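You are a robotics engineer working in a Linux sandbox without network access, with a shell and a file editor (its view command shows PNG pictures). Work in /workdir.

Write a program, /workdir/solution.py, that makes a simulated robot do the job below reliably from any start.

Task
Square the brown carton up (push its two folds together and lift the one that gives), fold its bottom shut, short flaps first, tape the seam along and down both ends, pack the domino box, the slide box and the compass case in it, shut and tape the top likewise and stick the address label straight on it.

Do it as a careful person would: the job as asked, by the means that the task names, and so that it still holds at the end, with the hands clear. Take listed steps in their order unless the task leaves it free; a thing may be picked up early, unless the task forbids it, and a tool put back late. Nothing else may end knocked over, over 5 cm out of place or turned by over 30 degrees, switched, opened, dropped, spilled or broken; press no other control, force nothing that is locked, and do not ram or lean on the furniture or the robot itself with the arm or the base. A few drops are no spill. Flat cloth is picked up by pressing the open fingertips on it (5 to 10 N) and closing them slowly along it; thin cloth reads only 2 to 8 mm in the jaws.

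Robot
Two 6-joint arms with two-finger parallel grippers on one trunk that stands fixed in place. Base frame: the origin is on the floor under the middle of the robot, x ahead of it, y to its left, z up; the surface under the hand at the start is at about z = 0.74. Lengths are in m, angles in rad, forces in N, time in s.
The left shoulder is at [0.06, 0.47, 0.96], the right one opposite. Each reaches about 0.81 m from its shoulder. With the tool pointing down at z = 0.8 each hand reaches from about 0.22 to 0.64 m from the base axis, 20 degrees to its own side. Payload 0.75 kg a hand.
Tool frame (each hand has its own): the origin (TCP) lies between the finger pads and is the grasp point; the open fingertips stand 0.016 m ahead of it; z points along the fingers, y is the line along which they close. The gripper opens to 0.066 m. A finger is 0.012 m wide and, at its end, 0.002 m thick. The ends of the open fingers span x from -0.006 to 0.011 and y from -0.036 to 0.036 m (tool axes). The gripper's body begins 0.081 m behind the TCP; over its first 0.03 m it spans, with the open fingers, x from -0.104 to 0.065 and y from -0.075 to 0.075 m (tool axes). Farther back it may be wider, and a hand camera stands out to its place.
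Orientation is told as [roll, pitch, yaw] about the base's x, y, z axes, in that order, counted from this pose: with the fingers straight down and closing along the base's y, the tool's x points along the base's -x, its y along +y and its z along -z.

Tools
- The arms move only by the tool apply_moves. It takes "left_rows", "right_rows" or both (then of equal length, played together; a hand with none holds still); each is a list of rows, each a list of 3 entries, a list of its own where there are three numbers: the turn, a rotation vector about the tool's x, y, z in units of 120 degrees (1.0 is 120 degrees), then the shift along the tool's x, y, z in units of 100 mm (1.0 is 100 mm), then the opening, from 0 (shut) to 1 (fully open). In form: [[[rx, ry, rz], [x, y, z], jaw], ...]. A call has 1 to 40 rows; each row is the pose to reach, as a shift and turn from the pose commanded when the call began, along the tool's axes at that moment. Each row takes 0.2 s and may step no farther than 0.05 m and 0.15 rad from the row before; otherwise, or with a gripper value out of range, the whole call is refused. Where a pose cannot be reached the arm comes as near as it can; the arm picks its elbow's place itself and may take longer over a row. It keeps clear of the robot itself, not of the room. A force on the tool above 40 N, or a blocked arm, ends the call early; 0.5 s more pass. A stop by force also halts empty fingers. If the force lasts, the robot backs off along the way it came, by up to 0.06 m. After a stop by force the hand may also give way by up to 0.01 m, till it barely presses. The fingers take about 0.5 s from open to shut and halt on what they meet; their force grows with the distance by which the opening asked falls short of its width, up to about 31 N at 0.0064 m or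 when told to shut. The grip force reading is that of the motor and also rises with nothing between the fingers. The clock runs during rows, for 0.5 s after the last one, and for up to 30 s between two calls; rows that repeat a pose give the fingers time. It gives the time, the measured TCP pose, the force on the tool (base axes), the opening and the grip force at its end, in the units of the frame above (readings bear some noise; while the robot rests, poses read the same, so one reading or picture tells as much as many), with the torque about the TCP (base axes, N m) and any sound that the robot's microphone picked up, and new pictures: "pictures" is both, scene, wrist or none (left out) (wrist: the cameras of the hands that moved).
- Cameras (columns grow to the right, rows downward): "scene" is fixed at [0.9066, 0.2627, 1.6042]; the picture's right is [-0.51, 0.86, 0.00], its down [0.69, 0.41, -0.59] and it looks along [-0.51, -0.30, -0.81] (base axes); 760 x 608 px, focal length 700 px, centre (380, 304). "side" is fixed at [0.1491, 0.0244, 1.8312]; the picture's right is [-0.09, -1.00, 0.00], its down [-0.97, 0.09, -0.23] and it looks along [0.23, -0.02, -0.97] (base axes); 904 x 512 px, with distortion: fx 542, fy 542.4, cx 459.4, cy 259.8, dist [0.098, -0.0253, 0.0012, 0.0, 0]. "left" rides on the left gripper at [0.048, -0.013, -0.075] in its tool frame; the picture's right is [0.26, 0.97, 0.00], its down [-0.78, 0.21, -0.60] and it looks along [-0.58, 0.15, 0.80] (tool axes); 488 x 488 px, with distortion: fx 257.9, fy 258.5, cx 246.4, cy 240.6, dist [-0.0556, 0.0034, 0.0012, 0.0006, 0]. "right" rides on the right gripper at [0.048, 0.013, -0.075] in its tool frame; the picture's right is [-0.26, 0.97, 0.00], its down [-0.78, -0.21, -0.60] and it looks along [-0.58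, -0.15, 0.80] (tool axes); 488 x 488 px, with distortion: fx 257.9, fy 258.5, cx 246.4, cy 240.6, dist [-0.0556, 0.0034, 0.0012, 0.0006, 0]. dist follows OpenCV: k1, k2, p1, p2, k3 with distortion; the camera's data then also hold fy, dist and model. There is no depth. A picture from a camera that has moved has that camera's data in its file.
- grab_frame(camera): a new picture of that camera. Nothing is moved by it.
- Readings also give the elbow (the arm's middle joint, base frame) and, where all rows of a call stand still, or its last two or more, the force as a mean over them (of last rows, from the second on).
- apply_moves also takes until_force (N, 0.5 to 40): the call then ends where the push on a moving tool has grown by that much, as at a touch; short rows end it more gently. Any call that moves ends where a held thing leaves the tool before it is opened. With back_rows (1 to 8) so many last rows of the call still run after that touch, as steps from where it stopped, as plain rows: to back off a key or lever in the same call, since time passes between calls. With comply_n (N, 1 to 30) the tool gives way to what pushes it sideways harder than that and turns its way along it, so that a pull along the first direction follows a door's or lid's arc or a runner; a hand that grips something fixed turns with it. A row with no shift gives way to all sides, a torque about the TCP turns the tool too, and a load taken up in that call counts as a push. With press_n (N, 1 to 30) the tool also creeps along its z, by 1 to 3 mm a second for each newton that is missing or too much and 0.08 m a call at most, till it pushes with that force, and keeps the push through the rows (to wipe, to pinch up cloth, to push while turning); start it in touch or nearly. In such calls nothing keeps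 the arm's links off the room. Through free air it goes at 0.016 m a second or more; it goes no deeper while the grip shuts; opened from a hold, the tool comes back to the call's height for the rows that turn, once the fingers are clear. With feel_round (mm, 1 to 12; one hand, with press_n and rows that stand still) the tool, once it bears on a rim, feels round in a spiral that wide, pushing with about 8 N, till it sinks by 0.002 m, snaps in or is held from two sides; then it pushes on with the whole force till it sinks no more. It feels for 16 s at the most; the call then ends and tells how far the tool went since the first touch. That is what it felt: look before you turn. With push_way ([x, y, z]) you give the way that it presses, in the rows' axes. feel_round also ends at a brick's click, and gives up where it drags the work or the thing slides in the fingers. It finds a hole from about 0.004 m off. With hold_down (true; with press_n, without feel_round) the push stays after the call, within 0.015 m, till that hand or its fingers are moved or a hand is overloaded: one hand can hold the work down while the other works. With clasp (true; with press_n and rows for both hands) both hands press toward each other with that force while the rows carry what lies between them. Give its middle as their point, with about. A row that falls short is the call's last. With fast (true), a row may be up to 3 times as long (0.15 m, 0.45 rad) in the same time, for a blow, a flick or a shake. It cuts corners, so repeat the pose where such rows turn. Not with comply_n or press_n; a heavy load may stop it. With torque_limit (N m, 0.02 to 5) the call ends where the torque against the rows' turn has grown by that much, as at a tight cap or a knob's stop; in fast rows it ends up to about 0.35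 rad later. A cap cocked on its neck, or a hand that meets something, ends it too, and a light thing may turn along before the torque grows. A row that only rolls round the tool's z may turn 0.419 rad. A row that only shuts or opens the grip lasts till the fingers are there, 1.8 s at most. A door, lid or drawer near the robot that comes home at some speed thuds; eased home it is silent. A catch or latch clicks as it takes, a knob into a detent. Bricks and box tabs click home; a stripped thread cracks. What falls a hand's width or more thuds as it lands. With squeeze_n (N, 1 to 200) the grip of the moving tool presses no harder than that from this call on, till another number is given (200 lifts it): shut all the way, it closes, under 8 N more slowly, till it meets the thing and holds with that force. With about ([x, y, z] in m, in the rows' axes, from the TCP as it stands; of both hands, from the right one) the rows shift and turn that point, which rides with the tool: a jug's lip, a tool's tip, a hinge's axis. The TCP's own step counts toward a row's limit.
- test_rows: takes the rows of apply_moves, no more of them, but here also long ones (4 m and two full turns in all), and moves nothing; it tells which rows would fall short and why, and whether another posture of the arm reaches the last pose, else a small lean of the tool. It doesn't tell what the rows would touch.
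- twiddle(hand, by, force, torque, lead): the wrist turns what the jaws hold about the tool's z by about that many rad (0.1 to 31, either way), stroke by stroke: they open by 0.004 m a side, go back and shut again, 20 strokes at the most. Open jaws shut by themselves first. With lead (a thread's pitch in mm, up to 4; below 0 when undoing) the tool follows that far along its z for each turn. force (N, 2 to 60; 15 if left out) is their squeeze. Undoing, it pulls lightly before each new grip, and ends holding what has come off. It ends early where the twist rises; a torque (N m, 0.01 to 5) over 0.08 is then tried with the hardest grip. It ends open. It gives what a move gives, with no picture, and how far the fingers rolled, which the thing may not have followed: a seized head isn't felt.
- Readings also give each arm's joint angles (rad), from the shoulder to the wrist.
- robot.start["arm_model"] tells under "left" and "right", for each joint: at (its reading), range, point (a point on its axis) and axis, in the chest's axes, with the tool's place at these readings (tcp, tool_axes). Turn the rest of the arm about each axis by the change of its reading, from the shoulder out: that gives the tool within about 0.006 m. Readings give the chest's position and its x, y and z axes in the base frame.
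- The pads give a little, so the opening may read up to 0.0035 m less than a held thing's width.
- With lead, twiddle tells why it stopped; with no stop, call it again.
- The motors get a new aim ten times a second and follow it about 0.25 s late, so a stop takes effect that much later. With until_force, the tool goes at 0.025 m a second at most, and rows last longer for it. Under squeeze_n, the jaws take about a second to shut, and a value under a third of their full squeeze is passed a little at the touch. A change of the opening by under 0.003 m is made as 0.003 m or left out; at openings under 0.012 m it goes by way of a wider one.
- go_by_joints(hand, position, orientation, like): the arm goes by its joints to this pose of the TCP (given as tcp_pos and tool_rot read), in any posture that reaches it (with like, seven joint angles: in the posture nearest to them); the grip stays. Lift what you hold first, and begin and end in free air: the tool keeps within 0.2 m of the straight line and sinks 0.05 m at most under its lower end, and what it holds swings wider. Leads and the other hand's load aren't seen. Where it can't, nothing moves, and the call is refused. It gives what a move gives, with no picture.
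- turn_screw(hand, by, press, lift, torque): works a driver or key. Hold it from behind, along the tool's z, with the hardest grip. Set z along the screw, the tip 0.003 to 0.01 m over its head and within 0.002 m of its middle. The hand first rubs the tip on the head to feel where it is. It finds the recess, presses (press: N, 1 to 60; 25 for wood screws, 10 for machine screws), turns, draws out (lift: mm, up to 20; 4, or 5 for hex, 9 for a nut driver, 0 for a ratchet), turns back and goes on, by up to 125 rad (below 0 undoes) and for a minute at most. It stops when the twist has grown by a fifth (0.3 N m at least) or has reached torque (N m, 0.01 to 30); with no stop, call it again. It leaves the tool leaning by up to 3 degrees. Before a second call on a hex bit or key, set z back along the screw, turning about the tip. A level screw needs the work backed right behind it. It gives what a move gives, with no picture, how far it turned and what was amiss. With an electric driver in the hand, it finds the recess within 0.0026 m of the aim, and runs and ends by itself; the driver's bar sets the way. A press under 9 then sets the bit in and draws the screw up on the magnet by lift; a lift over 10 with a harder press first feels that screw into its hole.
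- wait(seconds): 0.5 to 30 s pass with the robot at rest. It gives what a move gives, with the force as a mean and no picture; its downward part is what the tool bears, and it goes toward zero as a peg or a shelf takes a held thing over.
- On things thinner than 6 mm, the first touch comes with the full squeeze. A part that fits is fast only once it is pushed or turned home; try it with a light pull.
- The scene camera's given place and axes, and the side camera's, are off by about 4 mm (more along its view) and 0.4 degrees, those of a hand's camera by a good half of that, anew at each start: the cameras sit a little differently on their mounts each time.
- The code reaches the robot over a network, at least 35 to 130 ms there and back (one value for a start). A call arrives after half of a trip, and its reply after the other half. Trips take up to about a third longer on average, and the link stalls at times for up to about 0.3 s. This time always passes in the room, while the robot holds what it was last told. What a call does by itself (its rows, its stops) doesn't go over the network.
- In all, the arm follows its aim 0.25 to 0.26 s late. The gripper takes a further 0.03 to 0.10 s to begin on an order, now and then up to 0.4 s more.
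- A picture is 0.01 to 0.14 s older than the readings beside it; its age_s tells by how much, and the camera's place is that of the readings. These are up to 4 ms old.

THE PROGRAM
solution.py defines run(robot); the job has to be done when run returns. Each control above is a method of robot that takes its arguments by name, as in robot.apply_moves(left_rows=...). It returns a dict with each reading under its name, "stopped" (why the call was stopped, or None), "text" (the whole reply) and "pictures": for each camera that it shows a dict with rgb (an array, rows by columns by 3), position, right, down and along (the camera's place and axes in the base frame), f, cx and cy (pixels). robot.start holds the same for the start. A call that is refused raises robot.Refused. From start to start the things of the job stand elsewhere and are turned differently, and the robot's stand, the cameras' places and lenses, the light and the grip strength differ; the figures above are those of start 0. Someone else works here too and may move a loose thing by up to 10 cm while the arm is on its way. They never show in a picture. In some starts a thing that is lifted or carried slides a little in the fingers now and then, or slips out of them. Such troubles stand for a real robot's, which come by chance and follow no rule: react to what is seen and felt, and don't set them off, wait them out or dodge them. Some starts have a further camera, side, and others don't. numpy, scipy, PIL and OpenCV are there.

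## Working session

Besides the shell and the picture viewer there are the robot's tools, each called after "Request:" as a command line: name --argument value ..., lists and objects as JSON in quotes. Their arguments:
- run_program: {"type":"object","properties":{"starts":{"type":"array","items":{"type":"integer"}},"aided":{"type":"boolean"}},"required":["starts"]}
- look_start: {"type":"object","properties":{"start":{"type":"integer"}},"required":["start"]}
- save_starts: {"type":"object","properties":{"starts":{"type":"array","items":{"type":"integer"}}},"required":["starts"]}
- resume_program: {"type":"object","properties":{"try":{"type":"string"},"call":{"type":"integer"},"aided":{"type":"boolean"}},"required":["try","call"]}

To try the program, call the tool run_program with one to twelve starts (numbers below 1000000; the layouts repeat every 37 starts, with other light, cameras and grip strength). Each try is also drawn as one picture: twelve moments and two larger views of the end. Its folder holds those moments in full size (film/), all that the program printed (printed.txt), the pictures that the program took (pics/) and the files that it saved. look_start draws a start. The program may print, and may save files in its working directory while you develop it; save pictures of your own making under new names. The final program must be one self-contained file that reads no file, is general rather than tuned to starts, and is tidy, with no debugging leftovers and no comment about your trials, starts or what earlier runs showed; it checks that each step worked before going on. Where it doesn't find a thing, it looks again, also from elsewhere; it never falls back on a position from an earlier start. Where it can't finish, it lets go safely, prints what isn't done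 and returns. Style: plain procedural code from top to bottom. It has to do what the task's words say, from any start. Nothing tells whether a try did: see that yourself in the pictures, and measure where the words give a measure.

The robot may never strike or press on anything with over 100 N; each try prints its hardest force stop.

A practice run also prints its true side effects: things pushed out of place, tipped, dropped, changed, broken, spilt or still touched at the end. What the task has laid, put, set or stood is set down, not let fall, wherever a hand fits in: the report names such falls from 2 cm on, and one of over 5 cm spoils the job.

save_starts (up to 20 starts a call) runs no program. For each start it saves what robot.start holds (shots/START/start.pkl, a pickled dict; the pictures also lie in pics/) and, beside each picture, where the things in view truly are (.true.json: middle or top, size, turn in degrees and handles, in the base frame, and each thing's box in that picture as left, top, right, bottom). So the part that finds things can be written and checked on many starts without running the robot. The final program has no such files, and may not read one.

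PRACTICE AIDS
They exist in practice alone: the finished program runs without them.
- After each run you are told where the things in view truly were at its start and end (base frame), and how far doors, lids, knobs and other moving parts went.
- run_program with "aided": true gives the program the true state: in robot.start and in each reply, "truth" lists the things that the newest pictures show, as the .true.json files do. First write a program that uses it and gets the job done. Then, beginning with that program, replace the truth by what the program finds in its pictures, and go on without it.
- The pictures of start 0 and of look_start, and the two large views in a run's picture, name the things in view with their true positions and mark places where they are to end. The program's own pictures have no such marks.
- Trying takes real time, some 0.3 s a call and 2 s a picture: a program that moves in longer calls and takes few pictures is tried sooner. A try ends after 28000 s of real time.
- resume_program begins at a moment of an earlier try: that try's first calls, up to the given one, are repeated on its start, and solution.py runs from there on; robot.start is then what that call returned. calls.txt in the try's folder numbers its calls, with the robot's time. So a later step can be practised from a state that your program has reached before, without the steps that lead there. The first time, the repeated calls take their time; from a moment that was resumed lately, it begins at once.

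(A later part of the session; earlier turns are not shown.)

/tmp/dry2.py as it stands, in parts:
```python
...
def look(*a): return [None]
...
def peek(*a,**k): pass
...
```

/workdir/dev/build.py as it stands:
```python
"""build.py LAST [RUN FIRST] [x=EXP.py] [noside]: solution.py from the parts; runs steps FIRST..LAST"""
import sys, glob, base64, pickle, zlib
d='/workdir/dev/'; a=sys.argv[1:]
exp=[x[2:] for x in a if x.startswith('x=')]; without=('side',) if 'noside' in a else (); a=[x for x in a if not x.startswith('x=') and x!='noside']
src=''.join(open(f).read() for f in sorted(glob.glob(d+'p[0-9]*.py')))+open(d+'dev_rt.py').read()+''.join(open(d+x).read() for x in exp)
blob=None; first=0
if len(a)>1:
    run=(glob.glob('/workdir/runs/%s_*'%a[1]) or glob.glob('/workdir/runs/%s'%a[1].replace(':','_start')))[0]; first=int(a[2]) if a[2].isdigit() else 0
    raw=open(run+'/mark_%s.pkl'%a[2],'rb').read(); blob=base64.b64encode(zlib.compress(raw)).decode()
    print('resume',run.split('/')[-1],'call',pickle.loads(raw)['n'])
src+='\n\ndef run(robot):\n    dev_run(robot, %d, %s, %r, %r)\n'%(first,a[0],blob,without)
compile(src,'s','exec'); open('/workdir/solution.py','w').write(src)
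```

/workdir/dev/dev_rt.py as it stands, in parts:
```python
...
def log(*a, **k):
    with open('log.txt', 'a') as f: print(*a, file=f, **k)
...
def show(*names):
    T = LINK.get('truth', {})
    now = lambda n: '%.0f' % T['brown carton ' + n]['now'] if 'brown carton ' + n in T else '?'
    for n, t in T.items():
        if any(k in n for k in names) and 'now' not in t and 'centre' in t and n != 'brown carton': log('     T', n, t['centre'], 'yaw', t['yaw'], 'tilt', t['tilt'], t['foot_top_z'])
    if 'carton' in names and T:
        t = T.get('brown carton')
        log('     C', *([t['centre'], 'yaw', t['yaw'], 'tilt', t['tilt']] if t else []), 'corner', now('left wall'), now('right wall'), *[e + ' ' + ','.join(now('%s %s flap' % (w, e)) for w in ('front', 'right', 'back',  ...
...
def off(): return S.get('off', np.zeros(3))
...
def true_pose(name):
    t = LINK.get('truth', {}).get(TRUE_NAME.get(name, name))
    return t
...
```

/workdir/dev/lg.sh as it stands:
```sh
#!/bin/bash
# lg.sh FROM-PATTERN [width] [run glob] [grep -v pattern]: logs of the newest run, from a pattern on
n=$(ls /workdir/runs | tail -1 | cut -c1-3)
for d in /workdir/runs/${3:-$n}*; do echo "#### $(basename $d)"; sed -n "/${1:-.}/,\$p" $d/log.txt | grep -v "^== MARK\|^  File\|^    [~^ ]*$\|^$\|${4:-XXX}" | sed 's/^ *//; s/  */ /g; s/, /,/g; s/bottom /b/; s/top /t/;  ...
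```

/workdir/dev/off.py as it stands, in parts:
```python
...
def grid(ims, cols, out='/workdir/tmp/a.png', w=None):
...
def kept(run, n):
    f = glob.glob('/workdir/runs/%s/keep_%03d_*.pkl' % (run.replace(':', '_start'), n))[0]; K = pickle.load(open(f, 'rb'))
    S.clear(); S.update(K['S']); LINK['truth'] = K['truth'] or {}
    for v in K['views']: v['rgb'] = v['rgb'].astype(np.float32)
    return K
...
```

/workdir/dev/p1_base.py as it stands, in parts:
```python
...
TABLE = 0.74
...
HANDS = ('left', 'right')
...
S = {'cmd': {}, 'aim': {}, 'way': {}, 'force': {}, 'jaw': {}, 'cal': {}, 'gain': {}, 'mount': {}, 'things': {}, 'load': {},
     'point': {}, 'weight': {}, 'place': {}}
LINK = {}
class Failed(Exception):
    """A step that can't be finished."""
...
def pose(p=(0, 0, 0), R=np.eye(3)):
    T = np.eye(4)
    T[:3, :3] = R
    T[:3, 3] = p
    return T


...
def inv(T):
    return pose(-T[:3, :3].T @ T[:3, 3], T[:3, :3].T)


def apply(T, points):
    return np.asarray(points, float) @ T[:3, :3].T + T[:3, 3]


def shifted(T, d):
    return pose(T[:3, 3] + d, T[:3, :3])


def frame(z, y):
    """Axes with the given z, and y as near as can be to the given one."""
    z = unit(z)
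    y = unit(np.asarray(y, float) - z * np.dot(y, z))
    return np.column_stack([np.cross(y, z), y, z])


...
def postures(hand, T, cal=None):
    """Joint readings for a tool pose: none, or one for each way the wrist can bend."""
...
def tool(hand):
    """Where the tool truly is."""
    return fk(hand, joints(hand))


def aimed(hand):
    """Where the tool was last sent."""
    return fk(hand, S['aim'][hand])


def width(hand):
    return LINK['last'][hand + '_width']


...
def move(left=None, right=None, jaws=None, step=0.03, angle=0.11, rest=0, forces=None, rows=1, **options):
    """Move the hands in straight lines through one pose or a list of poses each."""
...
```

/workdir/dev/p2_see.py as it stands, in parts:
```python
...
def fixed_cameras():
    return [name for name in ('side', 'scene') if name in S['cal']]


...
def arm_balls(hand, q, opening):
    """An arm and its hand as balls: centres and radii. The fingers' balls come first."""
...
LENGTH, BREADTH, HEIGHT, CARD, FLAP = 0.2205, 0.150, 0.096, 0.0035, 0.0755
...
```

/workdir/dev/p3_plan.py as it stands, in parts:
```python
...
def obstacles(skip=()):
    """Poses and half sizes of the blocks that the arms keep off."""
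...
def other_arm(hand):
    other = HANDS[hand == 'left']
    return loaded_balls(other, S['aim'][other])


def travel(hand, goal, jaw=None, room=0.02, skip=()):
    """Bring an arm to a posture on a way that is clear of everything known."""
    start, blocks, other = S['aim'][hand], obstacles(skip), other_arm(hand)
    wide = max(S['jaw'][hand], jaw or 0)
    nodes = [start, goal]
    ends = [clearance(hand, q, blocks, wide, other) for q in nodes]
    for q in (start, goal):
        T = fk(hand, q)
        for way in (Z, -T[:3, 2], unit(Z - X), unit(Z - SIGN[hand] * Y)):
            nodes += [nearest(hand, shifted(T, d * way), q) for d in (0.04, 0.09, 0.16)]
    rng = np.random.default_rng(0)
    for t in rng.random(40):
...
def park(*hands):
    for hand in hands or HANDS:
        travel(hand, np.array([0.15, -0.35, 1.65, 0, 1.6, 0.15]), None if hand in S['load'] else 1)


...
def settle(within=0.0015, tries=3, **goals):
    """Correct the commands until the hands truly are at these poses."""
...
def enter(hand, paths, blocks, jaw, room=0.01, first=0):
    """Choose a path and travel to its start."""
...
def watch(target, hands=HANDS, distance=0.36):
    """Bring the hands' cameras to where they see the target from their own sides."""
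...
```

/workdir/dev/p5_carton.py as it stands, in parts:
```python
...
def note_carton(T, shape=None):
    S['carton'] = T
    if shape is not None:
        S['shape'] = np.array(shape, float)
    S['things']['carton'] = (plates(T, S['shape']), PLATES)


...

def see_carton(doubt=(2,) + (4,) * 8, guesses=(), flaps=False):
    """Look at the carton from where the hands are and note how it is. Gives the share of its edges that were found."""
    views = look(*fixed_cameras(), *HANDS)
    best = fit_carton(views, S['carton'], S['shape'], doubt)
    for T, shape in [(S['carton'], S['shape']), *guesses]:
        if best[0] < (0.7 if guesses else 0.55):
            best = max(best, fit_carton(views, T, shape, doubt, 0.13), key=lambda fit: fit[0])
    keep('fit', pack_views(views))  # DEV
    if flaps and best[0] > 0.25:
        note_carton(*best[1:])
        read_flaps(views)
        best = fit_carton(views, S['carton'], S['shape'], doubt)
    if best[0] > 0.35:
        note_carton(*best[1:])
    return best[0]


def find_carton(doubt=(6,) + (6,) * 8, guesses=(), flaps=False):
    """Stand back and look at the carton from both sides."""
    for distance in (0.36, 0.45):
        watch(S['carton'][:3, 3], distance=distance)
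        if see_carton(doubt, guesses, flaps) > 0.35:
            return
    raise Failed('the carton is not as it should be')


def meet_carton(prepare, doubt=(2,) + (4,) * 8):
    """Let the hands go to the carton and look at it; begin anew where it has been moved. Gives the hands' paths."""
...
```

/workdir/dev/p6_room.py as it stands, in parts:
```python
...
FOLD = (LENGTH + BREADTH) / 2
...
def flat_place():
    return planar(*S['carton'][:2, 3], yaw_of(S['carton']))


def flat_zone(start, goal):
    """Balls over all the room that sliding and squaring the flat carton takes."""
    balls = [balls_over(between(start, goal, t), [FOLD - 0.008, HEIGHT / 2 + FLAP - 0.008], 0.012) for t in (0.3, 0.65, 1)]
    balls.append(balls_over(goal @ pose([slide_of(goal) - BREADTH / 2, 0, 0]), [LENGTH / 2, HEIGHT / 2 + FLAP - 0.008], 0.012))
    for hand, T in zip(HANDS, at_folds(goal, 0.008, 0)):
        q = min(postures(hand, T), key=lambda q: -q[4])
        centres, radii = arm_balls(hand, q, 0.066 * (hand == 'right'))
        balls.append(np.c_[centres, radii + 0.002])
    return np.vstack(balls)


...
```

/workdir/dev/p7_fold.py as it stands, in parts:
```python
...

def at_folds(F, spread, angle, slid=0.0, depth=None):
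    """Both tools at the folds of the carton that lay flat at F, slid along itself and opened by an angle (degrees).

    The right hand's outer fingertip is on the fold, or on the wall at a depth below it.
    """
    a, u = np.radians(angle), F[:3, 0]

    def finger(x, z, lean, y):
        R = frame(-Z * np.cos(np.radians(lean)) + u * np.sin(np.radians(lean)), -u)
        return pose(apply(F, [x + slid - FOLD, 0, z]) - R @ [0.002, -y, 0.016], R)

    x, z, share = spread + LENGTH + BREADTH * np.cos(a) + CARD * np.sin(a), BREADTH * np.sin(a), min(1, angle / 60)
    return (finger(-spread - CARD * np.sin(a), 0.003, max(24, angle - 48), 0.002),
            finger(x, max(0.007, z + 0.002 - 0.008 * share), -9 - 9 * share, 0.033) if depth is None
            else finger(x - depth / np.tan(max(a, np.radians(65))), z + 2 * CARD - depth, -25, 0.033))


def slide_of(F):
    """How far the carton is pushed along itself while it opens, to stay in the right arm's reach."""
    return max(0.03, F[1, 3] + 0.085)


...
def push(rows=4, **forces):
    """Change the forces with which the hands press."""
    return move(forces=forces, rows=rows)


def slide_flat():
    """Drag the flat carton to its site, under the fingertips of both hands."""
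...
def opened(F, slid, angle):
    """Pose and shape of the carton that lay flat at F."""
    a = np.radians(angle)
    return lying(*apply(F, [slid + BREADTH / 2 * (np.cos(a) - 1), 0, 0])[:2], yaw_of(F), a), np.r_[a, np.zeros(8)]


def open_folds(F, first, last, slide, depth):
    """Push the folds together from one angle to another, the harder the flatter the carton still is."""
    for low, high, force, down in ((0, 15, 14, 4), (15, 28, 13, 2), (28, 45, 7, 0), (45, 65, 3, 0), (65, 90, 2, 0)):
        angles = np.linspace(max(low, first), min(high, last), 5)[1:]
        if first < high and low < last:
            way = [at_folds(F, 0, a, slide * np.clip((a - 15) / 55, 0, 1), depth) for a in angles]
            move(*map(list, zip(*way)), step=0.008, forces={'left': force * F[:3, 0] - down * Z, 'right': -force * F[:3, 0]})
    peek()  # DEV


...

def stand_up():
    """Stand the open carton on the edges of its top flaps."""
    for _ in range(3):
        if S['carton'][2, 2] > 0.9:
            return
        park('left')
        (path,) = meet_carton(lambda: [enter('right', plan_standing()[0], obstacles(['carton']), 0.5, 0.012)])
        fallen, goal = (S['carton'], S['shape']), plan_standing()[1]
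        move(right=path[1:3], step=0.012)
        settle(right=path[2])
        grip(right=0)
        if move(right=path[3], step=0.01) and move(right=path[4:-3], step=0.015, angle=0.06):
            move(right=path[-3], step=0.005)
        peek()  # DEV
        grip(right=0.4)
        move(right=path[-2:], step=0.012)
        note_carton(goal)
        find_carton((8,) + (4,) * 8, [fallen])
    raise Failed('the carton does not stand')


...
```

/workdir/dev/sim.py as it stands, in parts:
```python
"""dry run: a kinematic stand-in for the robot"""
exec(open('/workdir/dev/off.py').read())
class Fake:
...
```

```bash
cd /workdir/dev; cat > /tmp/b1.py <<'E'
exec(open('/workdir/dev/off.py').read())
ims=[]
for run in sys.argv[1:]:
  for f in sorted(glob.glob('/workdir/runs/%s/keep_*_box.pkl'%run.replace(':','_start'))):
    n=int(f.split('_')[-2]); K=kept(run,n); v=K['views'][-1]; t=true_pose(K['name'])
    B=K['T']@inv(K['G'])
    print(run,n,K['name'],'w',round(v['width'][K['hand']]*1000,1),'model',B[:3,3].round(3),t and (t['centre'],t['tilt'],t['foot_top_z']))
    ims.append(v['rgb'])
grid(ims,4,w=260)
E
python3 /tmp/b1.py 076:12 076:5 076:9
```

```text
076:12 452 domino box w 66.1 model [ 0.357 -0.046  0.975] ([0.356, -0.043, 0.765], 5, [0.744, 0.786])
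076:12 496 slide box w 66.1 model [0.374 0.021 0.968] ([0.38, 0.045, 0.765], 0, [0.747, 0.783])
076:12 541 compass case w 66.1 model [ 0.376 -0.013  0.965] ([0.38, -0.008, 0.792], 30, [0.761, 0.822])
076:5 433 domino box w 66.0 model [ 0.36  -0.049  0.969] ([0.357, -0.06, 0.765], 0, [0.747, 0.783])
076:9 450 domino box w 50.5 model [ 0.363 -0.045  0.971] ([0.366, -0.045, 0.97], 7, [0.949, 0.991])
076:9 483 slide box w 54.1 model [0.376 0.021 0.97 ] ([0.377, 0.02, 0.972], 9, [0.95, 0.995])
076:9 513 compass case w 52.2 model [ 0.38  -0.013  0.962] ([0.384, -0.013, 0.963], 6, [0.945, 0.982])
```

View /workdir/tmp/a.png

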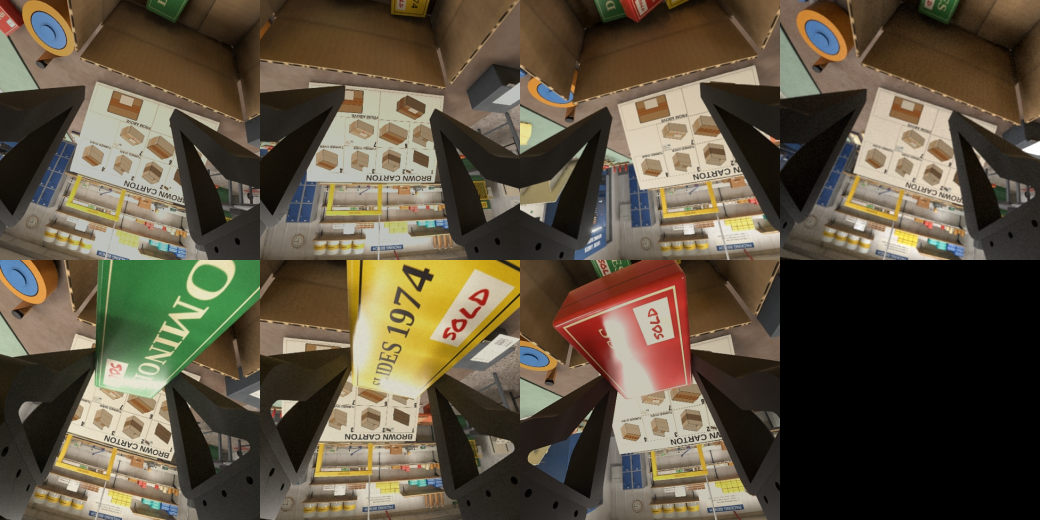

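```bash
cd /workdir/dev; ./lg.sh "STEP 7 " 150 076_start12 "THING\|flap " | sed -n '1,/STEP 9/p' | head -32;  ./lg.sh "STEP 8 " 150 076_start9 "flap \|THING\|^ *C " | sed -n '1,/STEP 9/p' | grep FIT
```

```text
#### 076_start12
STEP 7 taping its bdone t=566 real 192 
enter left turn_over -.03 0
enter right turn_over .28 1
FIT [ .357 -.014 .864] y-22 88,90,91,89,88,1,-0,-1,-0 .46 60/153 50/120 42/61 49/83 err [ 1 -2 0] dev [1 1 1]
FIT [ .357 -.014 .864] y-22 88,90,91,89,88,1,-0,-1,-0 .46 60/153 50/120 42/61 49/83 err [ 1 -2 0] dev [1 1 1]
C [.437,-.015,.79] y-93.0 T90 c87 87 b90,90,90,90 t1,-0,-0,0
FIT [ .357 -.014 .791] y-92 87,90,91,89,88,2,1,2,0 .53 99/206 46/85 81/139 92/153 err [ 0 -1 1] dev [1 1 1]
FIT [ .357 -.014 .791] y-92 87,90,91,89,88,2,1,2,0 .51 98/206 44/85 79/139 89/154 err [ 0 -1 1] dev [1 1 1]
STEP 8 turning it over done t=617 real 61 
enter left pack_box .12 0
FIT [ .358 -.014 .792] y-92 88,90,91,89,88,1,0,2,-1 .28 28/56 11/24 20/132 13/22 err [ 1 -1 1] dev [1 1 1]
FIT [ .358 -.014 .792] y-92 88,90,91,89,88,1,0,2,-1 .28 28/56 11/24 20/132 13/22 err [ 1 -1 1] dev [1 1 1]
FIT [ .356 -.012 .791] y-93 88,90,91,89,88,2,0,1,1 .48 63/177 23/37 98/164 79/148 err [ 1 -1 1] dev [1 1 2]
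FIT [ .356 -.012 .791] y-93 88,90,91,89,88,2,0,1,1 .49 67/177 23/37 101/164 74/148 err [ 1 -1 1] dev [1 1 1]
enter left pack_box .16 0
FIT [ .356 -.011 .791] y-94 88,90,91,89,88,1,-1,1,-1 .47 22/63 21/37 40/71 65/123 err [2 0 1] dev [1 1 2]
FIT [ .356 -.011 .791] y-94 88,90,91,89,88,1,-1,1,-1 .47 22/63 21/37 40/71 65/123 err [2 0 1] dev [1 1 2]
T domino box [.356,-.043,.765] y171.0 T5 [.744,.786]
C [.435,-.015,.79] y-94.0 T90 c88 88 b90,90,90,90 t0,-0,-0,0
T domino box [.356,-.043,.765] y171.0 T5 [.744,.786]
C [.435,-.015,.79] y-94.0 T90 c88 88 b90,90,90,90 t0,-0,-0,0
enter left pack_box .16 0
FIT [ .357 -.013 .792] y-94 88,90,91,89,88,3,-3,1,-1 .22 14/53 11/26 7/86 13/21 err [ 2 -2 2] dev [1 1 1]
FIT [ .357 -.013 .792] y-94 88,90,91,89,88,3,-3,1,-1 .22 14/53 11/26 7/86 13/21 err [ 2 -2 2] dev [1 1 1]
FIT [ .355 -.012 .791] y-93 88,90,91,89,88,2,1,1,2 .38 45/157 26/39 72/158 56/150 err [ 1 -1 1] dev [1 1 1]
FIT [ .355 -.012 .791] y-93 88,90,91,89,88,2,1,1,2 .38 45/157 26/39 72/158 56/150 err [ 1 -1 1] dev [1 1 1]
enter left pack_box .17 0
FIT [ .356 -.011 .79 ] y-94 88,90,91,89,88,0,0,1,-0 .36 7/51 24/39 33/62 53/149 err [2 0 0] dev [1 1 1]
FIT [ .356 -.011 .79 ] y-94 88,90,91,89,88,0,0,1,-0 .36 7/51 24/39 33/62 53/149 err [2 0 0] dev [1 1 1]
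T slide box [.38,.045,.765] y5.0 T0 [.747,.783]
C [.435,-.015,.79] y-94.0 T90 c88 88 b90,90,90,90 t0,-0,-0,0
FIT [ .36 -.013 .792] y-91 88,88,89,86,87,1,1,3,1 .37 34/57 48/75 19/133 10/14 err [0 0 1] dev [2 1 1]
FIT [ .36 -.013 .792] y-91 88,88,89,86,87,1,1,3,1 .37 34/57 48/75 19/133 10/14 err [0 0 1] dev [2 1 1]
FIT [ .359 -.012 .792] y-91 89,88,89,86,87,1,0,3,2 .37 44/91 43/74 11/91 9/14 err [0 0 1] dev [2 1 2]
FIT [ .359 -.012 .792] y-91 89,88,89,86,87,1,0,3,2 .37 44/91 43/74 11/91 9/14 err [0 0 1] dev [2 1 2]
FIT [ .361 -.013 .793] y-92 88,88,89,86,87,2,1,2,0 .37 42/83 79/165 9/18 17/109 err [1 0 2] dev [2 1 2]
FIT [ .361 -.013 .793] y-92 88,88,89,86,87,2,1,2,0 .37 42/83 79/165 9/18 17/109 err [1 0 2] dev [2 1 2]
```

```bash
cd /workdir/dev; for s in 17 9 12 5 3; do ./lg.sh "STEP 1 " 125 076_start$s "THING\|FIT" | sed -n '1,/STEP 3/p' | sed 's/ b[-0-9?,]* t[-0-9?,]*$//' | head -34; done
```

```text
#### 076_start17
STEP 1 finding the other things done t=94 real 8 
site [.455 .03 ] -82.0
STEP 2 making room done t=94 real 0 
enter left slide_flat .46 2
enter right slide_flat .42 4
enter left square_up .2 0
enter right square_up .43 0
C [.482,.043,.783] y-82.0 T22 c2 ?
C [.463,-.001,.758] y-80.0 T8 c2 ?
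enter left square_up .47 0
enter right square_up -.52 0
#122 t=176 | l [.444 .122 .756] e[-1 3 -2] r[.1 0. .1] F[1 0 0] w0.0 | r [ .509 -.237 .815] e[26 13 55] r[ 2.7 -5. -.8] F[-4 
C [.471,-.007,.808] y-79.0 T37 c2 ?
#133 t=194 | r [ .497 -.214 .881] e[-13 68 50] r[ 9.2 -.6 1.1] F[-3 -2 2] w66.1 STOP stopped in row 14 (right hand): the arm 
C [.479,-.051,.798] y-81.0 T30 c2 ?
enter left square_up .47 0
enter right square_up -.42 0
#157 t=218 | l [.449 .13 .755] e[-2 4 -6] r[.5 1. .1] F[ 2 -2 2] w0.0 | r [ .509 -.224 .814] e[ 9 28 43] r[ 2.5 -3.4 -.2] F[-
#167 t=234 | l [.46 .117 .754] e[ 6 22 -1] r[1.2 1.1 .7] F[-3 2 4] w0.0 | r [ .531 -.199 .911] e[ 40 -60 4] r[-1.5 -2.1 -4.9]
C [.486,.005,.758] y-78.0 T8 c2 ?
C [.486,.005,.758] y-78.0 T8 c2 ?
enter left square_up .47 0
enter right square_up -.08 0
C [.495,-.001,.807] y-77.0 T37 c2 ?
#204 t=281 | r [ .527 -.202 .88 ] e[-17 72 49] r[ 9.4 -.3 1.8] F[-3 0 1] w66.0 STOP stopped in row 14 (right hand): the arm w
C [.504,-.038,.799] y-79.0 T30 c2 ?
enter left square_up .47 0
enter right square_up -.35 0
#228 t=305 | l [.477 .099 .755] e[-1 1 -6] r[.5 0. .1] F[ 2 -1 0] w0.0 | r [ .529 -.261 .815] e[17 5 40] r[ 1.4 -3.1 -1.3] F[
C [.503,-.03,.808] y-81.0 T37 c2 2
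C [.503,-.051,.763] y-82.0 T11 c2 2
enter left square_up .39 0
enter right square_up -.37 0
#### 076_start9
STEP 1 finding the other things done t=94 real 8 
site [.455 .03 ] -82.0
STEP 2 making room done t=94 real 0 
enter left slide_flat .46 2
enter right slide_flat .41 5
enter left square_up .44 0
enter right square_up .41 0
C [.47,-.003,.743] y-81.0 T0 c75 ?
C [.466,-.006,.742] y-81.0 T0 c24 ?
enter left square_up .47 0
enter right square_up -.22 0
C [.47,.002,.752] y-80.0 T5 c78 78
C [.469,.002,.742] y-81.0 T0 c83 83
enter left square_up .41 0
enter right square_up .47 0
C [.462,.044,.746] y-81.0 T1 c90 90
C [.461,.043,.742] y-81.0 T0 c92 92
STEP 3 squaring the carton done t=227 real 150 
#### 076_start12
STEP 1 finding the other things done t=95 real 7 
site [.455 .06 ] -82.0
STEP 2 making room done t=127 real 28 
enter left slide_flat .46 2
enter right slide_flat .32 5
enter left square_up .37 0
enter right square_up .14 0
C [.471,-.005,.743] y-81.0 T0 c76 76
C [.468,-.005,.752] y-82.0 T5 c18 18
enter left square_up .47 0
enter right square_up -.11 0
C [.474,.003,.754] y-80.0 T6 c76 76
C [.474,.003,.742] y-81.0 T0 c81 81
STEP 3 squaring the carton done t=224 real 115 
#### 076_start5
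STEP 1 finding the other things done t=100 real 7 
site [.458 .04 ] -90.0
STEP 2 making room done t=100 real 1 
enter left slide_flat .46 0
enter right slide_flat .46 5
enter left square_up .46 0
enter right square_up .26 0
C [.462,-.008,.743] y-90.0 T1 c76 76
C [.459,-.01,.747] y-90.0 T3 c26 26
enter left square_up .47 0
enter right square_up -.01 0
C [.464,-.008,.752] y-89.0 T5 c79 79
C [.462,-.008,.742] y-90.0 T0 c86 86
STEP 3 squaring the carton done t=202 real 114 
#### 076_start3
STEP 1 finding the other things done t=100 real 7 
site [.455 .02 ] -82.0
STEP 2 making room done t=141 real 37 
enter left slide_flat .36 4
enter right slide_flat .42 5
enter left square_up .43 0
enter right square_up .1 0
C [.462,-.003,.743] y-81.0 T0 c76 76
C [.458,-.006,.742] y-81.0 T0 c28 28
enter left square_up .47 0
enter right square_up -.02 0
C [.462,.002,.751] y-81.0 T5 c78 78
C [.461,.001,.742] y-81.0 T0 c83 83
STEP 3 squaring the carton done t=241 real 113 
```

```bash
cd /workdir/dev; cat > x1.py <<'E'

def experiment(robot):
    slide_flat()
    def cor():
        look('side', 'scene'); T = LINK.get('truth', {}); c = T.get('brown carton')
        a = [T[n]['now'] for n in ('brown carton left wall', 'brown carton right wall') if n in T]
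        return '%.1f/T%s' % (a[0] if a else -1, c['tilt'] if c else '?')
    def folds(F, spread, lift, zr, lean, llean):
        u = F[:3, 0]
        def finger(x, z, lean, y):
            R = frame(-Z * np.cos(np.radians(lean)) + u * np.sin(np.radians(lean)), -u)
            return pose(apply(F, [x - FOLD, 0, z]) - R @ [0.002, -y, 0.016], R)
        return finger(-spread, 0.003, llean, 0.002), finger(spread + 2 * FOLD, zr + lift, -lean, 0.033)
    def span():
        return 1000 * np.linalg.norm(apply(tool('left'), [0.002, -0.002, 0.016]) - apply(tool('right'), [0.002, -0.033, 0.016]))
    for zr, lean, llean, down in ((0.007, 9, 24, 4), (0.009, 15, 24, 4), (0.011, 15, 24, 4), (0.009, 15, 24, 0), (0.007, 15, 36, 4), (0.009, 15, 36, 4)):
        def prepare():
            return [enter(hand, [[shifted(T, 0.06 * Z), shifted(T, 0.017 * Z), T]], obstacles(['table', 'carton']), jaw, 0.008)
                    for hand, T, jaw in zip(HANDS, folds(flat_place(), 0.009, 0, zr, lean, llean), (0, 1))]
        paths = meet_carton(prepare, np.zeros(9)); F = flat_place(); u = F[:3, 0]
        for k, step, within in ((1, 0.015, 0.001), (2, 0.006, 0.0007)):
            move(*(path[k] for path in paths), step=step)
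            settle(within, **{hand: path[k] for hand, path in zip(HANDS, paths)})
        out = ''
        for force, lift in ((3, 0), (8, 0), (10, 0.012), (14, 0.022), (18, 0.022), (22, 0.022)):
            ok = move(*folds(F, 0, lift, zr, lean, llean), step=0.004, rows=5, forces={'left': force * u - down * Z, 'right': -force * u})
            c = cor()
            out += ' | F%d %s s%.1f zl%.1f zr%.1f' % (force, c, span(), 1000 * (apply(tool('left'), [0.002, -0.002, 0.016])[2] - TABLE), 1000 * (apply(tool('right'), [0.002, -0.033, 0.016])[2] - TABLE))
            if not ok or float(c.split('/')[0]) > 7: break
        log('TRY', zr, lean, llean, down, out)
        move(*folds(F, 0, 0, zr, lean, llean), step=0.004, rows=5, forces={'left': 4 * u, 'right': -4 * u})
        move(*(path[2] for path in paths), rows=4, forces={h: np.zeros(3) for h in HANDS})
        move(*(path[0] for path in paths))
E
python3 build.py 3 076:17 3 x=x1.py
```

```text
resume 076_start17 call 60
```

Request:
resume_program --try "076_start17" --call 60 --aided true

```text
start 17: the program ran to its end; ended at 275 s after 229 calls; force stops 0; side effects: none; picture: runs/077_start17/film.png
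truly, at the start (base frame, m): brown carton middle [0.362, 0.058, 0.742], turned -74.0 degrees; domino box middle [0.447, 0.347, 0.758], turned 58.0 degrees; brown carton inside top [0.321, 0.047, 0.818], turned -74.0 degrees; slide box middle [0.318, 0.249, 0.758], turned 171.0 degrees; compass case middle [0.489, -0.442, 0.755], turned 135.0 degrees; address label middle [0.597, 0.267, 0.815], turned -79.0 degrees; brown carton back bottom flap middle [0.32, -0.11, 0.751], turned to 0.0 degrees (shut 90.0, open 0.0); brown carton back wall middle [0.403, -0.086, 0.751], turned to 178.0 degrees (shut 90.0, open 0.0); brown carton back top flap middle [0.486, -0.063, 0.751], turned to 0.0 degrees (shut 90.0, open 0.0); brown carton front bottom flap middle [0.279, 0.034, 0.742], turned to 0.0 degrees (shut 90.0, open 0.0); brown carton left wall middle [0.352, 0.092, 0.748], turned to 2.0 degrees (shut 90.0, open 0.0); brown carton left top flap middle [0.432, 0.114, 0.748], turned to 0.0 degrees (shut 90.0, open 0.0); brown carton left bottom flap middle [0.273, 0.069, 0.748], turned to 0.0 degrees (shut 90.0, open 0.0); brown carton front top flap middle [0.445, 0.082, 0.742], turned to 0.0 degrees (shut 90.0, open 0.0); blue tape gun middle [0.447, -0.298, 0.769], turned 9.0 degrees; label feeder middle [0.632, 0.274, 0.777], turned -79.0 degrees
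truly, at the end (base frame, m): brown carton middle [0.439, 0.015, 0.742], turned -74.0 degrees; domino box middle [0.447, 0.347, 0.758], turned 58.0 degrees; brown carton inside top [0.399, 0.003, 0.818], turned -74.0 degrees; slide box middle [0.316, 0.249, 0.758], turned 172.0 degrees; compass case middle [0.489, -0.442, 0.755], turned 135.0 degrees; address label middle [0.597, 0.267, 0.815], turned -79.0 degrees; brown carton back wall middle [0.481, -0.129, 0.751], turned to 178.0 degrees (shut 90.0, open 0.0); brown carton back top flap middle [0.564, -0.105, 0.751], turned to -0.6 degrees (shut 90.0, open 0.0); brown carton left wall middle [0.43, 0.049, 0.748], turned to 2.0 degrees (shut 90.0, open 0.0); brown carton back bottom flap middle [0.398, -0.153, 0.751], turned to 0.0 degrees (shut 90.0, open 0.0); blue tape gun middle [0.434, -0.316, 0.769], turned 9.0 degrees; brown carton left top flap middle [0.509, 0.071, 0.748], turned to 0.0 degrees (shut 90.0, open 0.0); brown carton left bottom flap middle [0.351, 0.026, 0.748], turned to 0.0 degrees (shut 90.0, open 0.0); brown carton front top flap middle [0.522, 0.039, 0.742], turned to 0.0 degrees (shut 90.0, open 0.0); brown carton front bottom flap middle [0.357, -0.009, 0.742], turned to 0.3 degrees (shut 90.0, open 0.0); label feeder middle [0.632, 0.274, 0.777], turned -79.0 degrees
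truly, parts that move: brown carton back bottom flap turns from 90 (shut) to 0 (open) degrees: 0 at the start, 0 to 0 on the way, 0 at the end; brown carton back wall turns from 90 (shut) to 0 (open) degrees: 178 at the start, 168.6 to 178 on the way, 178 at the end; brown carton back top flap turns from 90 (shut) to 0 (open) degrees: 0 at the start, -0.6 to 0 on the way, -0.6 at the end; brown carton front bottom flap turns from 90 (shut) to 0 (open) degrees: 0 at the start, 0 to 0.3 on the way, 0.3 at the end; brown carton left wall turns from 90 (shut) to 0 (open) degrees: 2 at the start, 2 to 11.4 on the way, 2 at the end; brown carton left top flap turns from 90 (shut) to 0 (open) degrees: 0 at the start, 0 to 0 on the way, 0 at the end; brown carton left bottom flap turns from 90 (shut) to 0 (open) degrees: 0 at the start, 0 to 0 on the way, 0 at the end; brown carton front top flap turns from 90 (shut) to 0 (open) degrees: 0 at the start, 0 to 0 on the way, 0 at the end
```

```bash
cd /workdir/dev; ./lg.sh . 330 "" "FIT\|enter"
```

```text
#### 077_start17
#105 t=143 | l [.429 .22 .756] e[ 0 0 -1] r[ .1 .1 -.1] F[0 0 0] w0.0 | r [ .481 -.123 .79 ] e[1 2 0] r[ .2 -.7 .5] F[2 2 0] w66.0 STOP stopped in row 5 (right hand): the arm was blocked; the commanded pose is now the measured one
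TRY .007 9 24 4 | F3 2.0/T0 s369.5 zl0.6 zr8.5 | F8 2.0/T0 s369.1 zl0.9 zr9.9 | F10 2.0/T1 s369.3 zl1.2 zr14.3 | F14 2.0/T3 s369.2 zl1.5 zr26.8 | F18 2.0/T3 s369.0 zl1.8 zr29.1 | F22 2.0/T0 s370.1 zl2.2 zr29.2
TRY .009 15 24 4 | F3 2.0/T0 s367.0 zl0.7 zr10.5 | F8 2.0/T0 s328.9 zl3.1 zr11.4 | F10 2.0/T0 s316.4 zl3.9 zr22.6 | F14 2.0/T0 s296.1 zl5.7 zr35.8 | F18 2.0/T1 s273.8 zl8.1 zr38.1 | F22 2.0/T0 s251.7 zl10.4 zr39.0
TRY .011 15 24 4 | F3 2.0/T0 s357.9 zl0.9 zr11.3 | F8 2.0/T0 s327.8 zl3.2 zr11.6 | F10 2.0/T0 s317.8 zl5.0 zr22.4 | F14 2.0/T0 s295.5 zl7.2 zr34.1 | F18 2.0/T0 s270.7 zl9.3 zr37.0 | F22 2.0/T0 s249.9 zl12.2 zr38.2
TRY .009 15 24 0 | F3 2.0/T0 s369.3 zl1.3 zr7.6 | F8 2.0/T0 s369.1 zl1.8 zr7.9 | F10 2.8/T1 s368.8 zl2.6 zr18.1 | F14 11.2/T0 s367.4 zl2.9 zr30.3
TRY .007 15 36 4 | F3 2.0/T0 s369.2 zl1.5 zr8.3 | F8 2.0/T0 s368.8 zl2.1 zr9.5 | F10 2.0/T1 s368.9 zl1.9 zr18.1 | F14 2.0/T3 s369.0 zl2.2 zr26.9 | F18 11.4/T0 s367.7 zl2.4 zr31.6
TRY .009 15 36 4 | F3 2.0/T0 s361.4 zl1.7 zr11.6 | F8 2.0/T0 s330.1 zl3.4 zr12.7 | F10 2.0/T0 s318.1 zl4.8 zr22.2 | F14 2.0/T1 s296.9 zl7.4 zr33.3 | F18 2.0/T1 s273.9 zl9.8 zr34.9 | F22 2.0/T2 s255.6 zl11.3 zr37.8
```

```bash
cd /workdir/dev; cp p7_fold.py old/p7_fold_v11.py; python3 - <<'E'
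p=open('p7_fold.py').read()
a=p.index('def at_folds'); b=p.index('def slide_of')
p=p[:a]+'''def fold_jaws(angle):
    """For each hand at the folds of a carton that is open by this angle: the fingers' lean (degrees) and their opening."""
    lean = np.interp(angle, [2, 70], [13, 25])
    return (max(26, angle - 48), 0.0065), (-lean, 0.0043 / np.sin(np.radians(lean)))


def at_folds(F, angle, slid=0.0, spread=0.0):
    """Both tools at the folds of the carton that lay flat at F, slid along itself and opened by an angle (degrees).

    The carton only gives if it is pushed level with its hinges. So the left hand stands with its rear fingertip on the
    table, the right one with its front fingertip on the carton, and the other two fingertips meet the folds.
    """
    a, u = np.radians(angle), F[:3, 0]
    (left, open_left), (right, open_right) = fold_jaws(angle)

    def finger(x, z, lean, y):
        R = frame(-Z * np.cos(np.radians(lean)) + u * np.sin(np.radians(lean)), -u)
        return pose(apply(F, [x + slid - FOLD, 0, z]) - R @ [0.002, -y, 0.016], R)

    return (finger(-spread - CARD * np.sin(a), (open_left + 0.002) * np.sin(np.radians(left)), left, open_left / 2 + 0.002),
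            finger(spread + LENGTH + BREADTH * np.cos(a), BREADTH * np.sin(a) + 2 * CARD - 0.0043, right, open_right / 2))


'''+p[b:]
p=p.replace("    return max(0.03, F[1, 3] + 0.085)","    return max(0.0, F[1, 3] + 0.085)")
a=p.index('def open_folds'); b=p.index('def stand_up')
p=p[:a]+'''def open_folds(F, first, slide):
    """Push the folds together till the carton is square, the harder the flatter it still is. Tells whether it gave."""
    u = F[:3, 0]

    def press(angles, force, down=0.0):
        way = [at_folds(F, a, slide * np.clip((a - max(first, 28)) / (92 - max(first, 28)) * 1.3, 0, 1)) for a in angles]
        move(*map(list, zip(*way)), jaws={'right': fold_jaws(angles[-1])[1][1] / 0.066}, step=0.008, rows=5 // len(angles),
             forces={'left': force * u - 4 * Z, 'right': -force * u - down * Z})
        tips = [apply(tool(hand), [0.002, -width(hand) / 2, 0.016]) for hand in HANDS]
        log('  folds', angles[-1], force, *[np.round(1000 * apply(inv(F), t), 1)[::2] for t in tips], 'w', width('left'), width('right'), 'span %.1f' % (1000 * (np.linalg.norm(tips[1] - tips[0]) - 0.002 - np.abs(LENGTH + BREADTH * np.exp(1j * np.radians(angles[-1]))))))  # DEV
        peek()  # DEV
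        return np.linalg.norm(tips[1] - tips[0]) - 0.002 - np.abs(LENGTH + BREADTH * np.exp(1j * np.radians(angles[-1])))

    press([first], 0, 6)
    for low, high, force in ((0, 12, 17), (12, 28, 17), (28, 45, 12), (45, 65, 8), (65, 92, 5.5)):
        if low <= first < high and press([first], force, 5) < -0.025 and first < 28:
            return False
        if first < high:
            slack = press(np.linspace(max(low, first), high, 5)[1:], force)
            if high == 28 and (slack < -0.025 or (slack > 0.005 and press([28], 23) > 0.005)):
                press([15, first], 8)
                return False
    return True


def square_up():
    """Push the two folds together and lift the right one; then bend the corners past square so that they stay."""
    for _ in range(6):
        angle = max(2, np.degrees(S['shape'][0]) - 2)
        if angle > 64:
            return
        if angle < 6:
            slide_flat()

        def laid():
            return flat_place() @ pose([BREADTH / 2 * (1 - np.cos(S['shape'][0])), 0, 0])

        def prepare():
            return [enter(hand, [[shifted(T, z * Z) for z in (0.06, 0.012, 0.002)]], obstacles(['table', 'carton']), opening / 0.066, 0.008)
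                    for hand, T, (_, opening) in zip(HANDS, at_folds(laid(), angle, 0, 0.008), fold_jaws(angle))]

        paths = meet_carton(prepare, np.r_[3 * (angle > 6), np.zeros(8)])
        F = laid()
        u, slide = F[:3, 0], slide_of(F)
        move(*(path[1] for path in paths), step=0.015)
        settle(**{hand: path[1] for hand, path in zip(HANDS, paths)})
        move(*(shifted(aimed(hand), -0.012 * Z) for hand in HANDS), forces={'left': -4 * Z, 'right': -6 * Z}, step=0.004)
        gave = open_folds(F, angle, slide)
        push(right=-12 * Z - 3 * u) if gave else push(left=np.zeros(3), right=np.zeros(3))
        move(left=shifted(aimed('left'), 0.02 * Z - 0.025 * u), forces={'left': np.zeros(3)}, step=0.01)
        move(left=shifted(aimed('left'), 0.14 * Z - 0.06 * u))
        for angles, force in (((98, 104, 110), 11), ((117, 124, 132), 5), ((120, 108, 96), 0)) if gave else ():
            move(right=[at_folds(F, a, slide)[1] for a in angles], step=0.008, forces={'right': -force * (Z + 0.15 * u)})
            peek()  # DEV
        move(right=shifted(aimed('right'), 0.02 * u + 0.05 * Z), step=0.01)
        note_carton(*opened(F, slide * gave, 76 if gave else 2))
        find_carton((12,) + (2,) * 8, [opened(F, slide / 2, a) for a in (2, 24, 40, 58, 100)])
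    raise Failed('the carton does not stay open')


'''+p[b:]
open('p7_fold.py','w').write(p)
p=open('p6_room.py').read()
old='''    for hand, T in zip(HANDS, at_folds(goal, 0.008, 0)):
        q = min(postures(hand, T), key=lambda q: -q[4])
        centres, radii = arm_balls(hand, q, 0.066 * (hand == 'right'))
'''
assert old in p
p=p.replace(old,'''    for hand, T, (_, opening) in zip(HANDS, at_folds(goal, 2, 0, 0.008), fold_jaws(2)):
        q = min(postures(hand, T), key=lambda q: -q[4])
        centres, radii = arm_balls(hand, q, opening)
''')
open('p6_room.py','w').write(p)
p=open('p3_plan.py').read()
old="    start, blocks, other = S['aim'][hand], obstacles(skip), other_arm(hand)\n"
p=p.replace(old,old+"    jaw = None if hand in S['load'] else jaw\n").replace("0.15]), None if hand in S['load'] else 1)","0.15]), 1)")
open('p3_plan.py','w').write(p)
p=open('p5_carton.py').read()
p=p.replace("    views = look(*fixed_cameras(), *HANDS)\n    best = fit","    views = look(*fixed_cameras(), *free_hands())\n    best = fit")
p=p.replace("        watch(S['carton'][:3, 3], distance=distance)","        watch(S['carton'][:3, 3], free_hands(), distance)")
p=p.replace("def see_carton(",'''def free_hands():
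    return [hand for hand in HANDS if hand not in S['load']]


def see_carton(''')
open('p5_carton.py','w').write(p)
E
cat sim.py | head -40; python3 build.py 4 076:17 3
```

```text
"""dry run: a kinematic stand-in for the robot"""
exec(open('/workdir/dev/off.py').read())
class Fake:
    def __init__(s, start):
        s.start=start; s.t=0; s.q={h:np.delete(start[h+'_joint angles'],2) for h in HANDS}; s.cmd={h:read_pose(h,start) for h in HANDS}; s.jaw={h:1 for h in HANDS}
    def reply(s):
        r={'time_s':s.t,'stopped':None,'text':'','pictures':s.start['pictures']}
        for h in HANDS:
            q=s.q[h]+sag(h,s.q[h]); T=fk(h,q,NOMINAL)
            r.update({h+'_joint angles':np.insert(q,2,0),h+'_tcp_pos':T[:3,3],h+'_tool_rot':Rotation.from_matrix(T[:3,:3]@DOWN).as_euler('xyz'),h+'_width':0.066*s.jaw[h],h+'_wrist_force':np.zeros(3),h+'_mean force':np.zeros(3),h+'_gripper_force':0,h+'_ft_torque':np.zeros(3)})
        return r
    def go_by_joints(s,hand,position,orientation,like):
        T=pose(position,Rotation.from_euler('xyz',orientation).as_matrix()@DOWN); s.cmd[hand]=T; s.q[hand]=nearest(hand,T,np.delete(like,2),NOMINAL); s.t+=0.7; return s.reply()
    def apply_moves(s,**k):
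        for h in HANDS:
            if h+'_rows' in k:
                B=P=s.cmd[h]
                for r,p,j in k[h+'_rows']:
                    T=B@pose(np.array(p)/10,turn(np.array(r)*np.radians(120))); d,a=gap(P,T); P=T
                    assert d<=0.05 and a<=0.15,(d,a)
                    q=nearest(h,T,s.q[h],NOMINAL)
                    if q is None: print('unreachable row',h)
                    else: s.q[h]=q
                    s.jaw[h]=j
                s.cmd[h]=P; n=len(k[h+'_rows'])
        s.t+=0.2*n+0.5; return s.reply()
    def wait(s,seconds): s.t+=seconds; return s.reply()
    def grab_frame(s,camera): return {'pictures':s.start['pictures']}
def fake(st): return Fake(pickle.load(open(f'/workdir/shots/{st}/start.pkl','rb')))
def fake_at(run,name):
    S.update(pickle.load(open(glob.glob(f'/workdir/runs/{run}*/mark_{name}.pkl')[0],'rb')))
    st=pickle.load(open('/workdir/shots/0/start.pkl','rb')); st.update(S['last']); r=Fake(st); r.cmd=dict(S['cmd']); r.jaw=dict(S['jaw']); LINK.update(robot=r,last=st); return r

resume 076_start17 call 60
```

Request:
resume_program --try "076_start17" --call 60 --aided true

```text
start 17: the program ran to its end; ended at 202 s after 79 calls; force stops 1, the hardest at 40 N; side effects: none; picture: runs/078_start17/film.png
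truly, at the start (base frame, m): brown carton middle [0.362, 0.058, 0.742], turned -74.0 degrees; domino box middle [0.447, 0.347, 0.758], turned 58.0 degrees; brown carton inside top [0.321, 0.047, 0.818], turned -74.0 degrees; slide box middle [0.318, 0.249, 0.758], turned 171.0 degrees; compass case middle [0.489, -0.442, 0.755], turned 135.0 degrees; address label middle [0.597, 0.267, 0.815], turned -79.0 degrees; brown carton back bottom flap middle [0.32, -0.11, 0.751], turned to 0.0 degrees (shut 90.0, open 0.0); brown carton back wall middle [0.403, -0.086, 0.751], turned to 178.0 degrees (shut 90.0, open 0.0); brown carton back top flap middle [0.486, -0.063, 0.751], turned to 0.0 degrees (shut 90.0, open 0.0); brown carton front bottom flap middle [0.279, 0.034, 0.742], turned to 0.0 degrees (shut 90.0, open 0.0); brown carton left wall middle [0.352, 0.092, 0.748], turned to 2.0 degrees (shut 90.0, open 0.0); brown carton left top flap middle [0.432, 0.114, 0.748], turned to 0.0 degrees (shut 90.0, open 0.0); brown carton left bottom flap middle [0.273, 0.069, 0.748], turned to 0.0 degrees (shut 90.0, open 0.0); brown carton front top flap middle [0.445, 0.082, 0.742], turned to 0.0 degrees (shut 90.0, open 0.0); blue tape gun middle [0.447, -0.298, 0.769], turned 9.0 degrees; label feeder middle [0.632, 0.274, 0.777], turned -79.0 degrees
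truly, at the end (base frame, m): brown carton middle [0.278, 0.015, 0.864], turned -90.0 degrees; domino box middle [0.447, 0.347, 0.758], turned 58.0 degrees; brown carton inside top [0.354, 0.014, 0.906], turned -90.0 degrees; slide box middle [0.318, 0.249, 0.758], turned 171.0 degrees; compass case middle [0.489, -0.442, 0.755], turned 135.0 degrees; address label middle [0.597, 0.267, 0.815], turned -79.0 degrees; brown carton left bottom flap middle [0.353, 0.108, 0.946], turned to -0.0 degrees (shut 90.0, open 0.0); brown carton right bottom flap middle [0.351, -0.115, 0.946], turned to 0.1 degrees (shut 90.0, open 0.0); brown carton front bottom flap middle [0.278, 0.015, 0.95], turned to 0.3 degrees (shut 90.0, open 0.0); brown carton back bottom flap middle [0.427, -0.022, 0.95], turned to 0.0 degrees (shut 90.0, open 0.0); brown carton left wall middle [0.353, 0.108, 0.864], turned to 76.0 degrees (shut 90.0, open 0.0); brown carton right wall middle [0.351, -0.115, 0.864], turned to 76.0 degrees (shut 90.0, open 0.0); brown carton back wall middle [0.427, -0.022, 0.864], turned to 104.0 degrees (shut 90.0, open 0.0); brown carton left top flap middle [0.353, 0.108, 0.782], turned to -0.0 degrees (shut 90.0, open 0.0); brown carton right top flap middle [0.351, -0.115, 0.782], turned to 0.0 degrees (shut 90.0, open 0.0); brown carton front top flap middle [0.278, 0.015, 0.778], turned to 0.3 degrees (shut 90.0, open 0.0)
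truly, parts that move: brown carton back bottom flap turns from 90 (shut) to 0 (open) degrees: 0 at the start, 0 to 0 on the way, 0 at the end; brown carton back wall turns from 90 (shut) to 0 (open) degrees: 178 at the start, 45.7 to 178 on the way, 104 at the end; brown carton back top flap turns from 90 (shut) to 0 (open) degrees: 0 at the start, 0 to 0.2 on the way, 0.2 at the end; brown carton front bottom flap turns from 90 (shut) to 0 (open) degrees: 0 at the start, 0 to 0.3 on the way, 0.3 at the end; brown carton left wall turns from 90 (shut) to 0 (open) degrees: 2 at the start, 2 to 134.3 on the way, 76 at the end; brown carton left top flap turns from 90 (shut) to 0 (open) degrees: 0 at the start, 0 to 0 on the way, -0 at the end; brown carton left bottom flap turns from 90 (shut) to 0 (open) degrees: 0 at the start, 0 to 0 on the way, -0 at the end; brown carton front top flap turns from 90 (shut) to 0 (open) degrees: 0 at the start, 0 to 0.3 on the way, 0.3 at the end
```

```bash
cd /workdir/dev; ./lg.sh . 130 "" "XXX" | sed 's/ b[-0-9?,]* t[-0-9?,]*$//'
```

```text
#### 078_start17
enter left slide_flat .46 2
enter right slide_flat .42 4
FIT [ .381 -.017 .745] y-74 2,0,0,0,0,0,0,0,0 .81 93/113 95/113 53/57 15/15 err [-1 0 -1] dev [1 1 1]
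FIT [.456 .027 .745] y-82 2,0,0,0,0,0,0,0,0 .82 95/110 98/118 58/61 18/19 err [ 0 0 -1] dev [2 1 0]
enter left square_up .11 0
enter right square_up .45 0
FIT [.456 .027 .744] y-82 2,0,0,0,0,0,0,0,0 .83 150/167 123/134 16/25 7/12 err [ 0 0 -2] dev [1 1 1]
folds 2 0 [-195.1 3.4] [189.2 .8] w .0076 .0195 span 11.9
C [.447,.104,.746] y-82.0 T2 c2 2
folds 2 17 [-187.9 3.7] [183.4 2.5] w .004 .0225 span -1.2
C [.449,.105,.746] y-82.0 T2 c2 2
folds 12.0 17 [-188.3 3.8] [180.4 29.4] w .004 .0196 span -.9
C [.449,.106,.746] y-82.0 T2 c13 13
folds 28.0 17 [-188.2 3.1] [161.4 80.7] w .0045 .0166 span -3.8
C [.449,.105,.745] y-81.0 T2 c34 34
#95 t=139 | l [.437 .205 .756] e[ 1 19 0] r[.1 .4 .7] F[-1 1 2] w6.1 | r [ .474 -.133 .869] e[-9 18 3] r[-.1 -.8 1.4] F[-2 -3 0] w
folds 45.0 12 [-170.1 3.2] [164.3 111.9] w .0061 .0123 span 6.3
C [.455,.086,.75] y-83.0 T1 c42 42
folds 65.0 8 [-112.3 3.4] [165.1 141.5] w .0067 .0106 span -6.5
C [.462,.028,.746] y-85.0 T2 c72 72
folds 92.0 5.5 [-81.9 5.9] [128.3 155.6] w .0063 .0106 span -6.0
C [.465,.0,.75] y-84.0 T2 c96 96
C [.464,.0,.742] y-84.0 T0 c112 112
C [.464,-.007,.742] y-83.0 T0 c134 134
C [.466,-.011,.742] y-83.0 T0 c98 98
FIT [ .466 -.032 .815] y-83 76,-0,0,1,-0,0,0,0,0 .78 134/157 83/99 121/156 54/70 err [ 0 0 -1] dev [1 1 1]
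STEP 3 squaring the carton done t=164 real 76 
enter right stand_up .4 3
FIT [ .466 -.032 .815] y-83 76,-0,0,1,-1,-1,-1,-1,0 .70 127/152 125/158 8/35 26/45 err [-1 0 -1] dev [1 1 1]
C [.277,.015,.864] y-90.0 T90 c76 76
FIT [ .351 -.006 .864] y-90 76,-1,1,-1,-1,-0,-0,-1,0 .50 44/95 89/183 53/96 92/157 err [0 0 0] dev [1 1 0]
FIT [ .351 -.006 .864] y-90 76,3,1,-1,-1,-0,-0,-1,0 .55 68/120 100/180 56/96 88/156 err [1 0 0] dev [2 1 0]
FIT [.397 .077 .815] y-116 78,0,1,3,-1,-1,-0,-1,0 .11 10/78 16/129 3/82 16/113 err [ 47 88 -72] dev [159 53 138]
STEP 4 standing it up done t=201 real 37 
```

```bash
cd /workdir/dev; grep "^#95" ../runs/078*/log.txt; grep -h "STOP" ../runs/076_start17/log.txt | cut -c1-330 | head -3; cat ../runs/078*/printed.txt
```

```text
#95 t=139 | l [0.437 0.205 0.756] e[ 1 19 0] r[0.1 0.4 0.7] F[-1 1 2] w6.1 | r [ 0.474 -0.133 0.869] e[-9 18 3] r[-0.1 -0.8 1.4] F[-2 -3 0] w12.4 STOP stopped in row 8 (left hand): the force on the tool passed its limit at 40 N (the readings are from after the
#122 t=176 | l [0.444 0.122 0.756] e[-1 3 -2] r[0.1 0. 0.1] F[1 0 0] w0.0 | r [ 0.509 -0.237 0.815] e[26 13 55] r[ 2.7 -5. -0.8] F[-4 -2 2] w66.0 STOP stopped in row 1 (right hand): the force on the tool passed its limit at 57 N (the readings are from after the
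#133 t=194 | r [ 0.497 -0.214 0.881] e[-13 68 50] r[ 9.2 -0.6 1.1] F[-3 -2 2] w66.1 STOP stopped in row 14 (right hand): the arm was blocked; the commanded pose is now the measured one
#157 t=218 | l [0.449 0.13 0.755] e[-2 4 -6] r[0.5 1. 0.1] F[ 2 -2 2] w0.0 | r [ 0.509 -0.224 0.814] e[ 9 28 43] r[ 2.5 -3.4 -0.2] F[-3 -3 2] w66.0 STOP stopped in row 1 (right hand): the force on the tool passed its limit at 50 N (the readings are from after the
```

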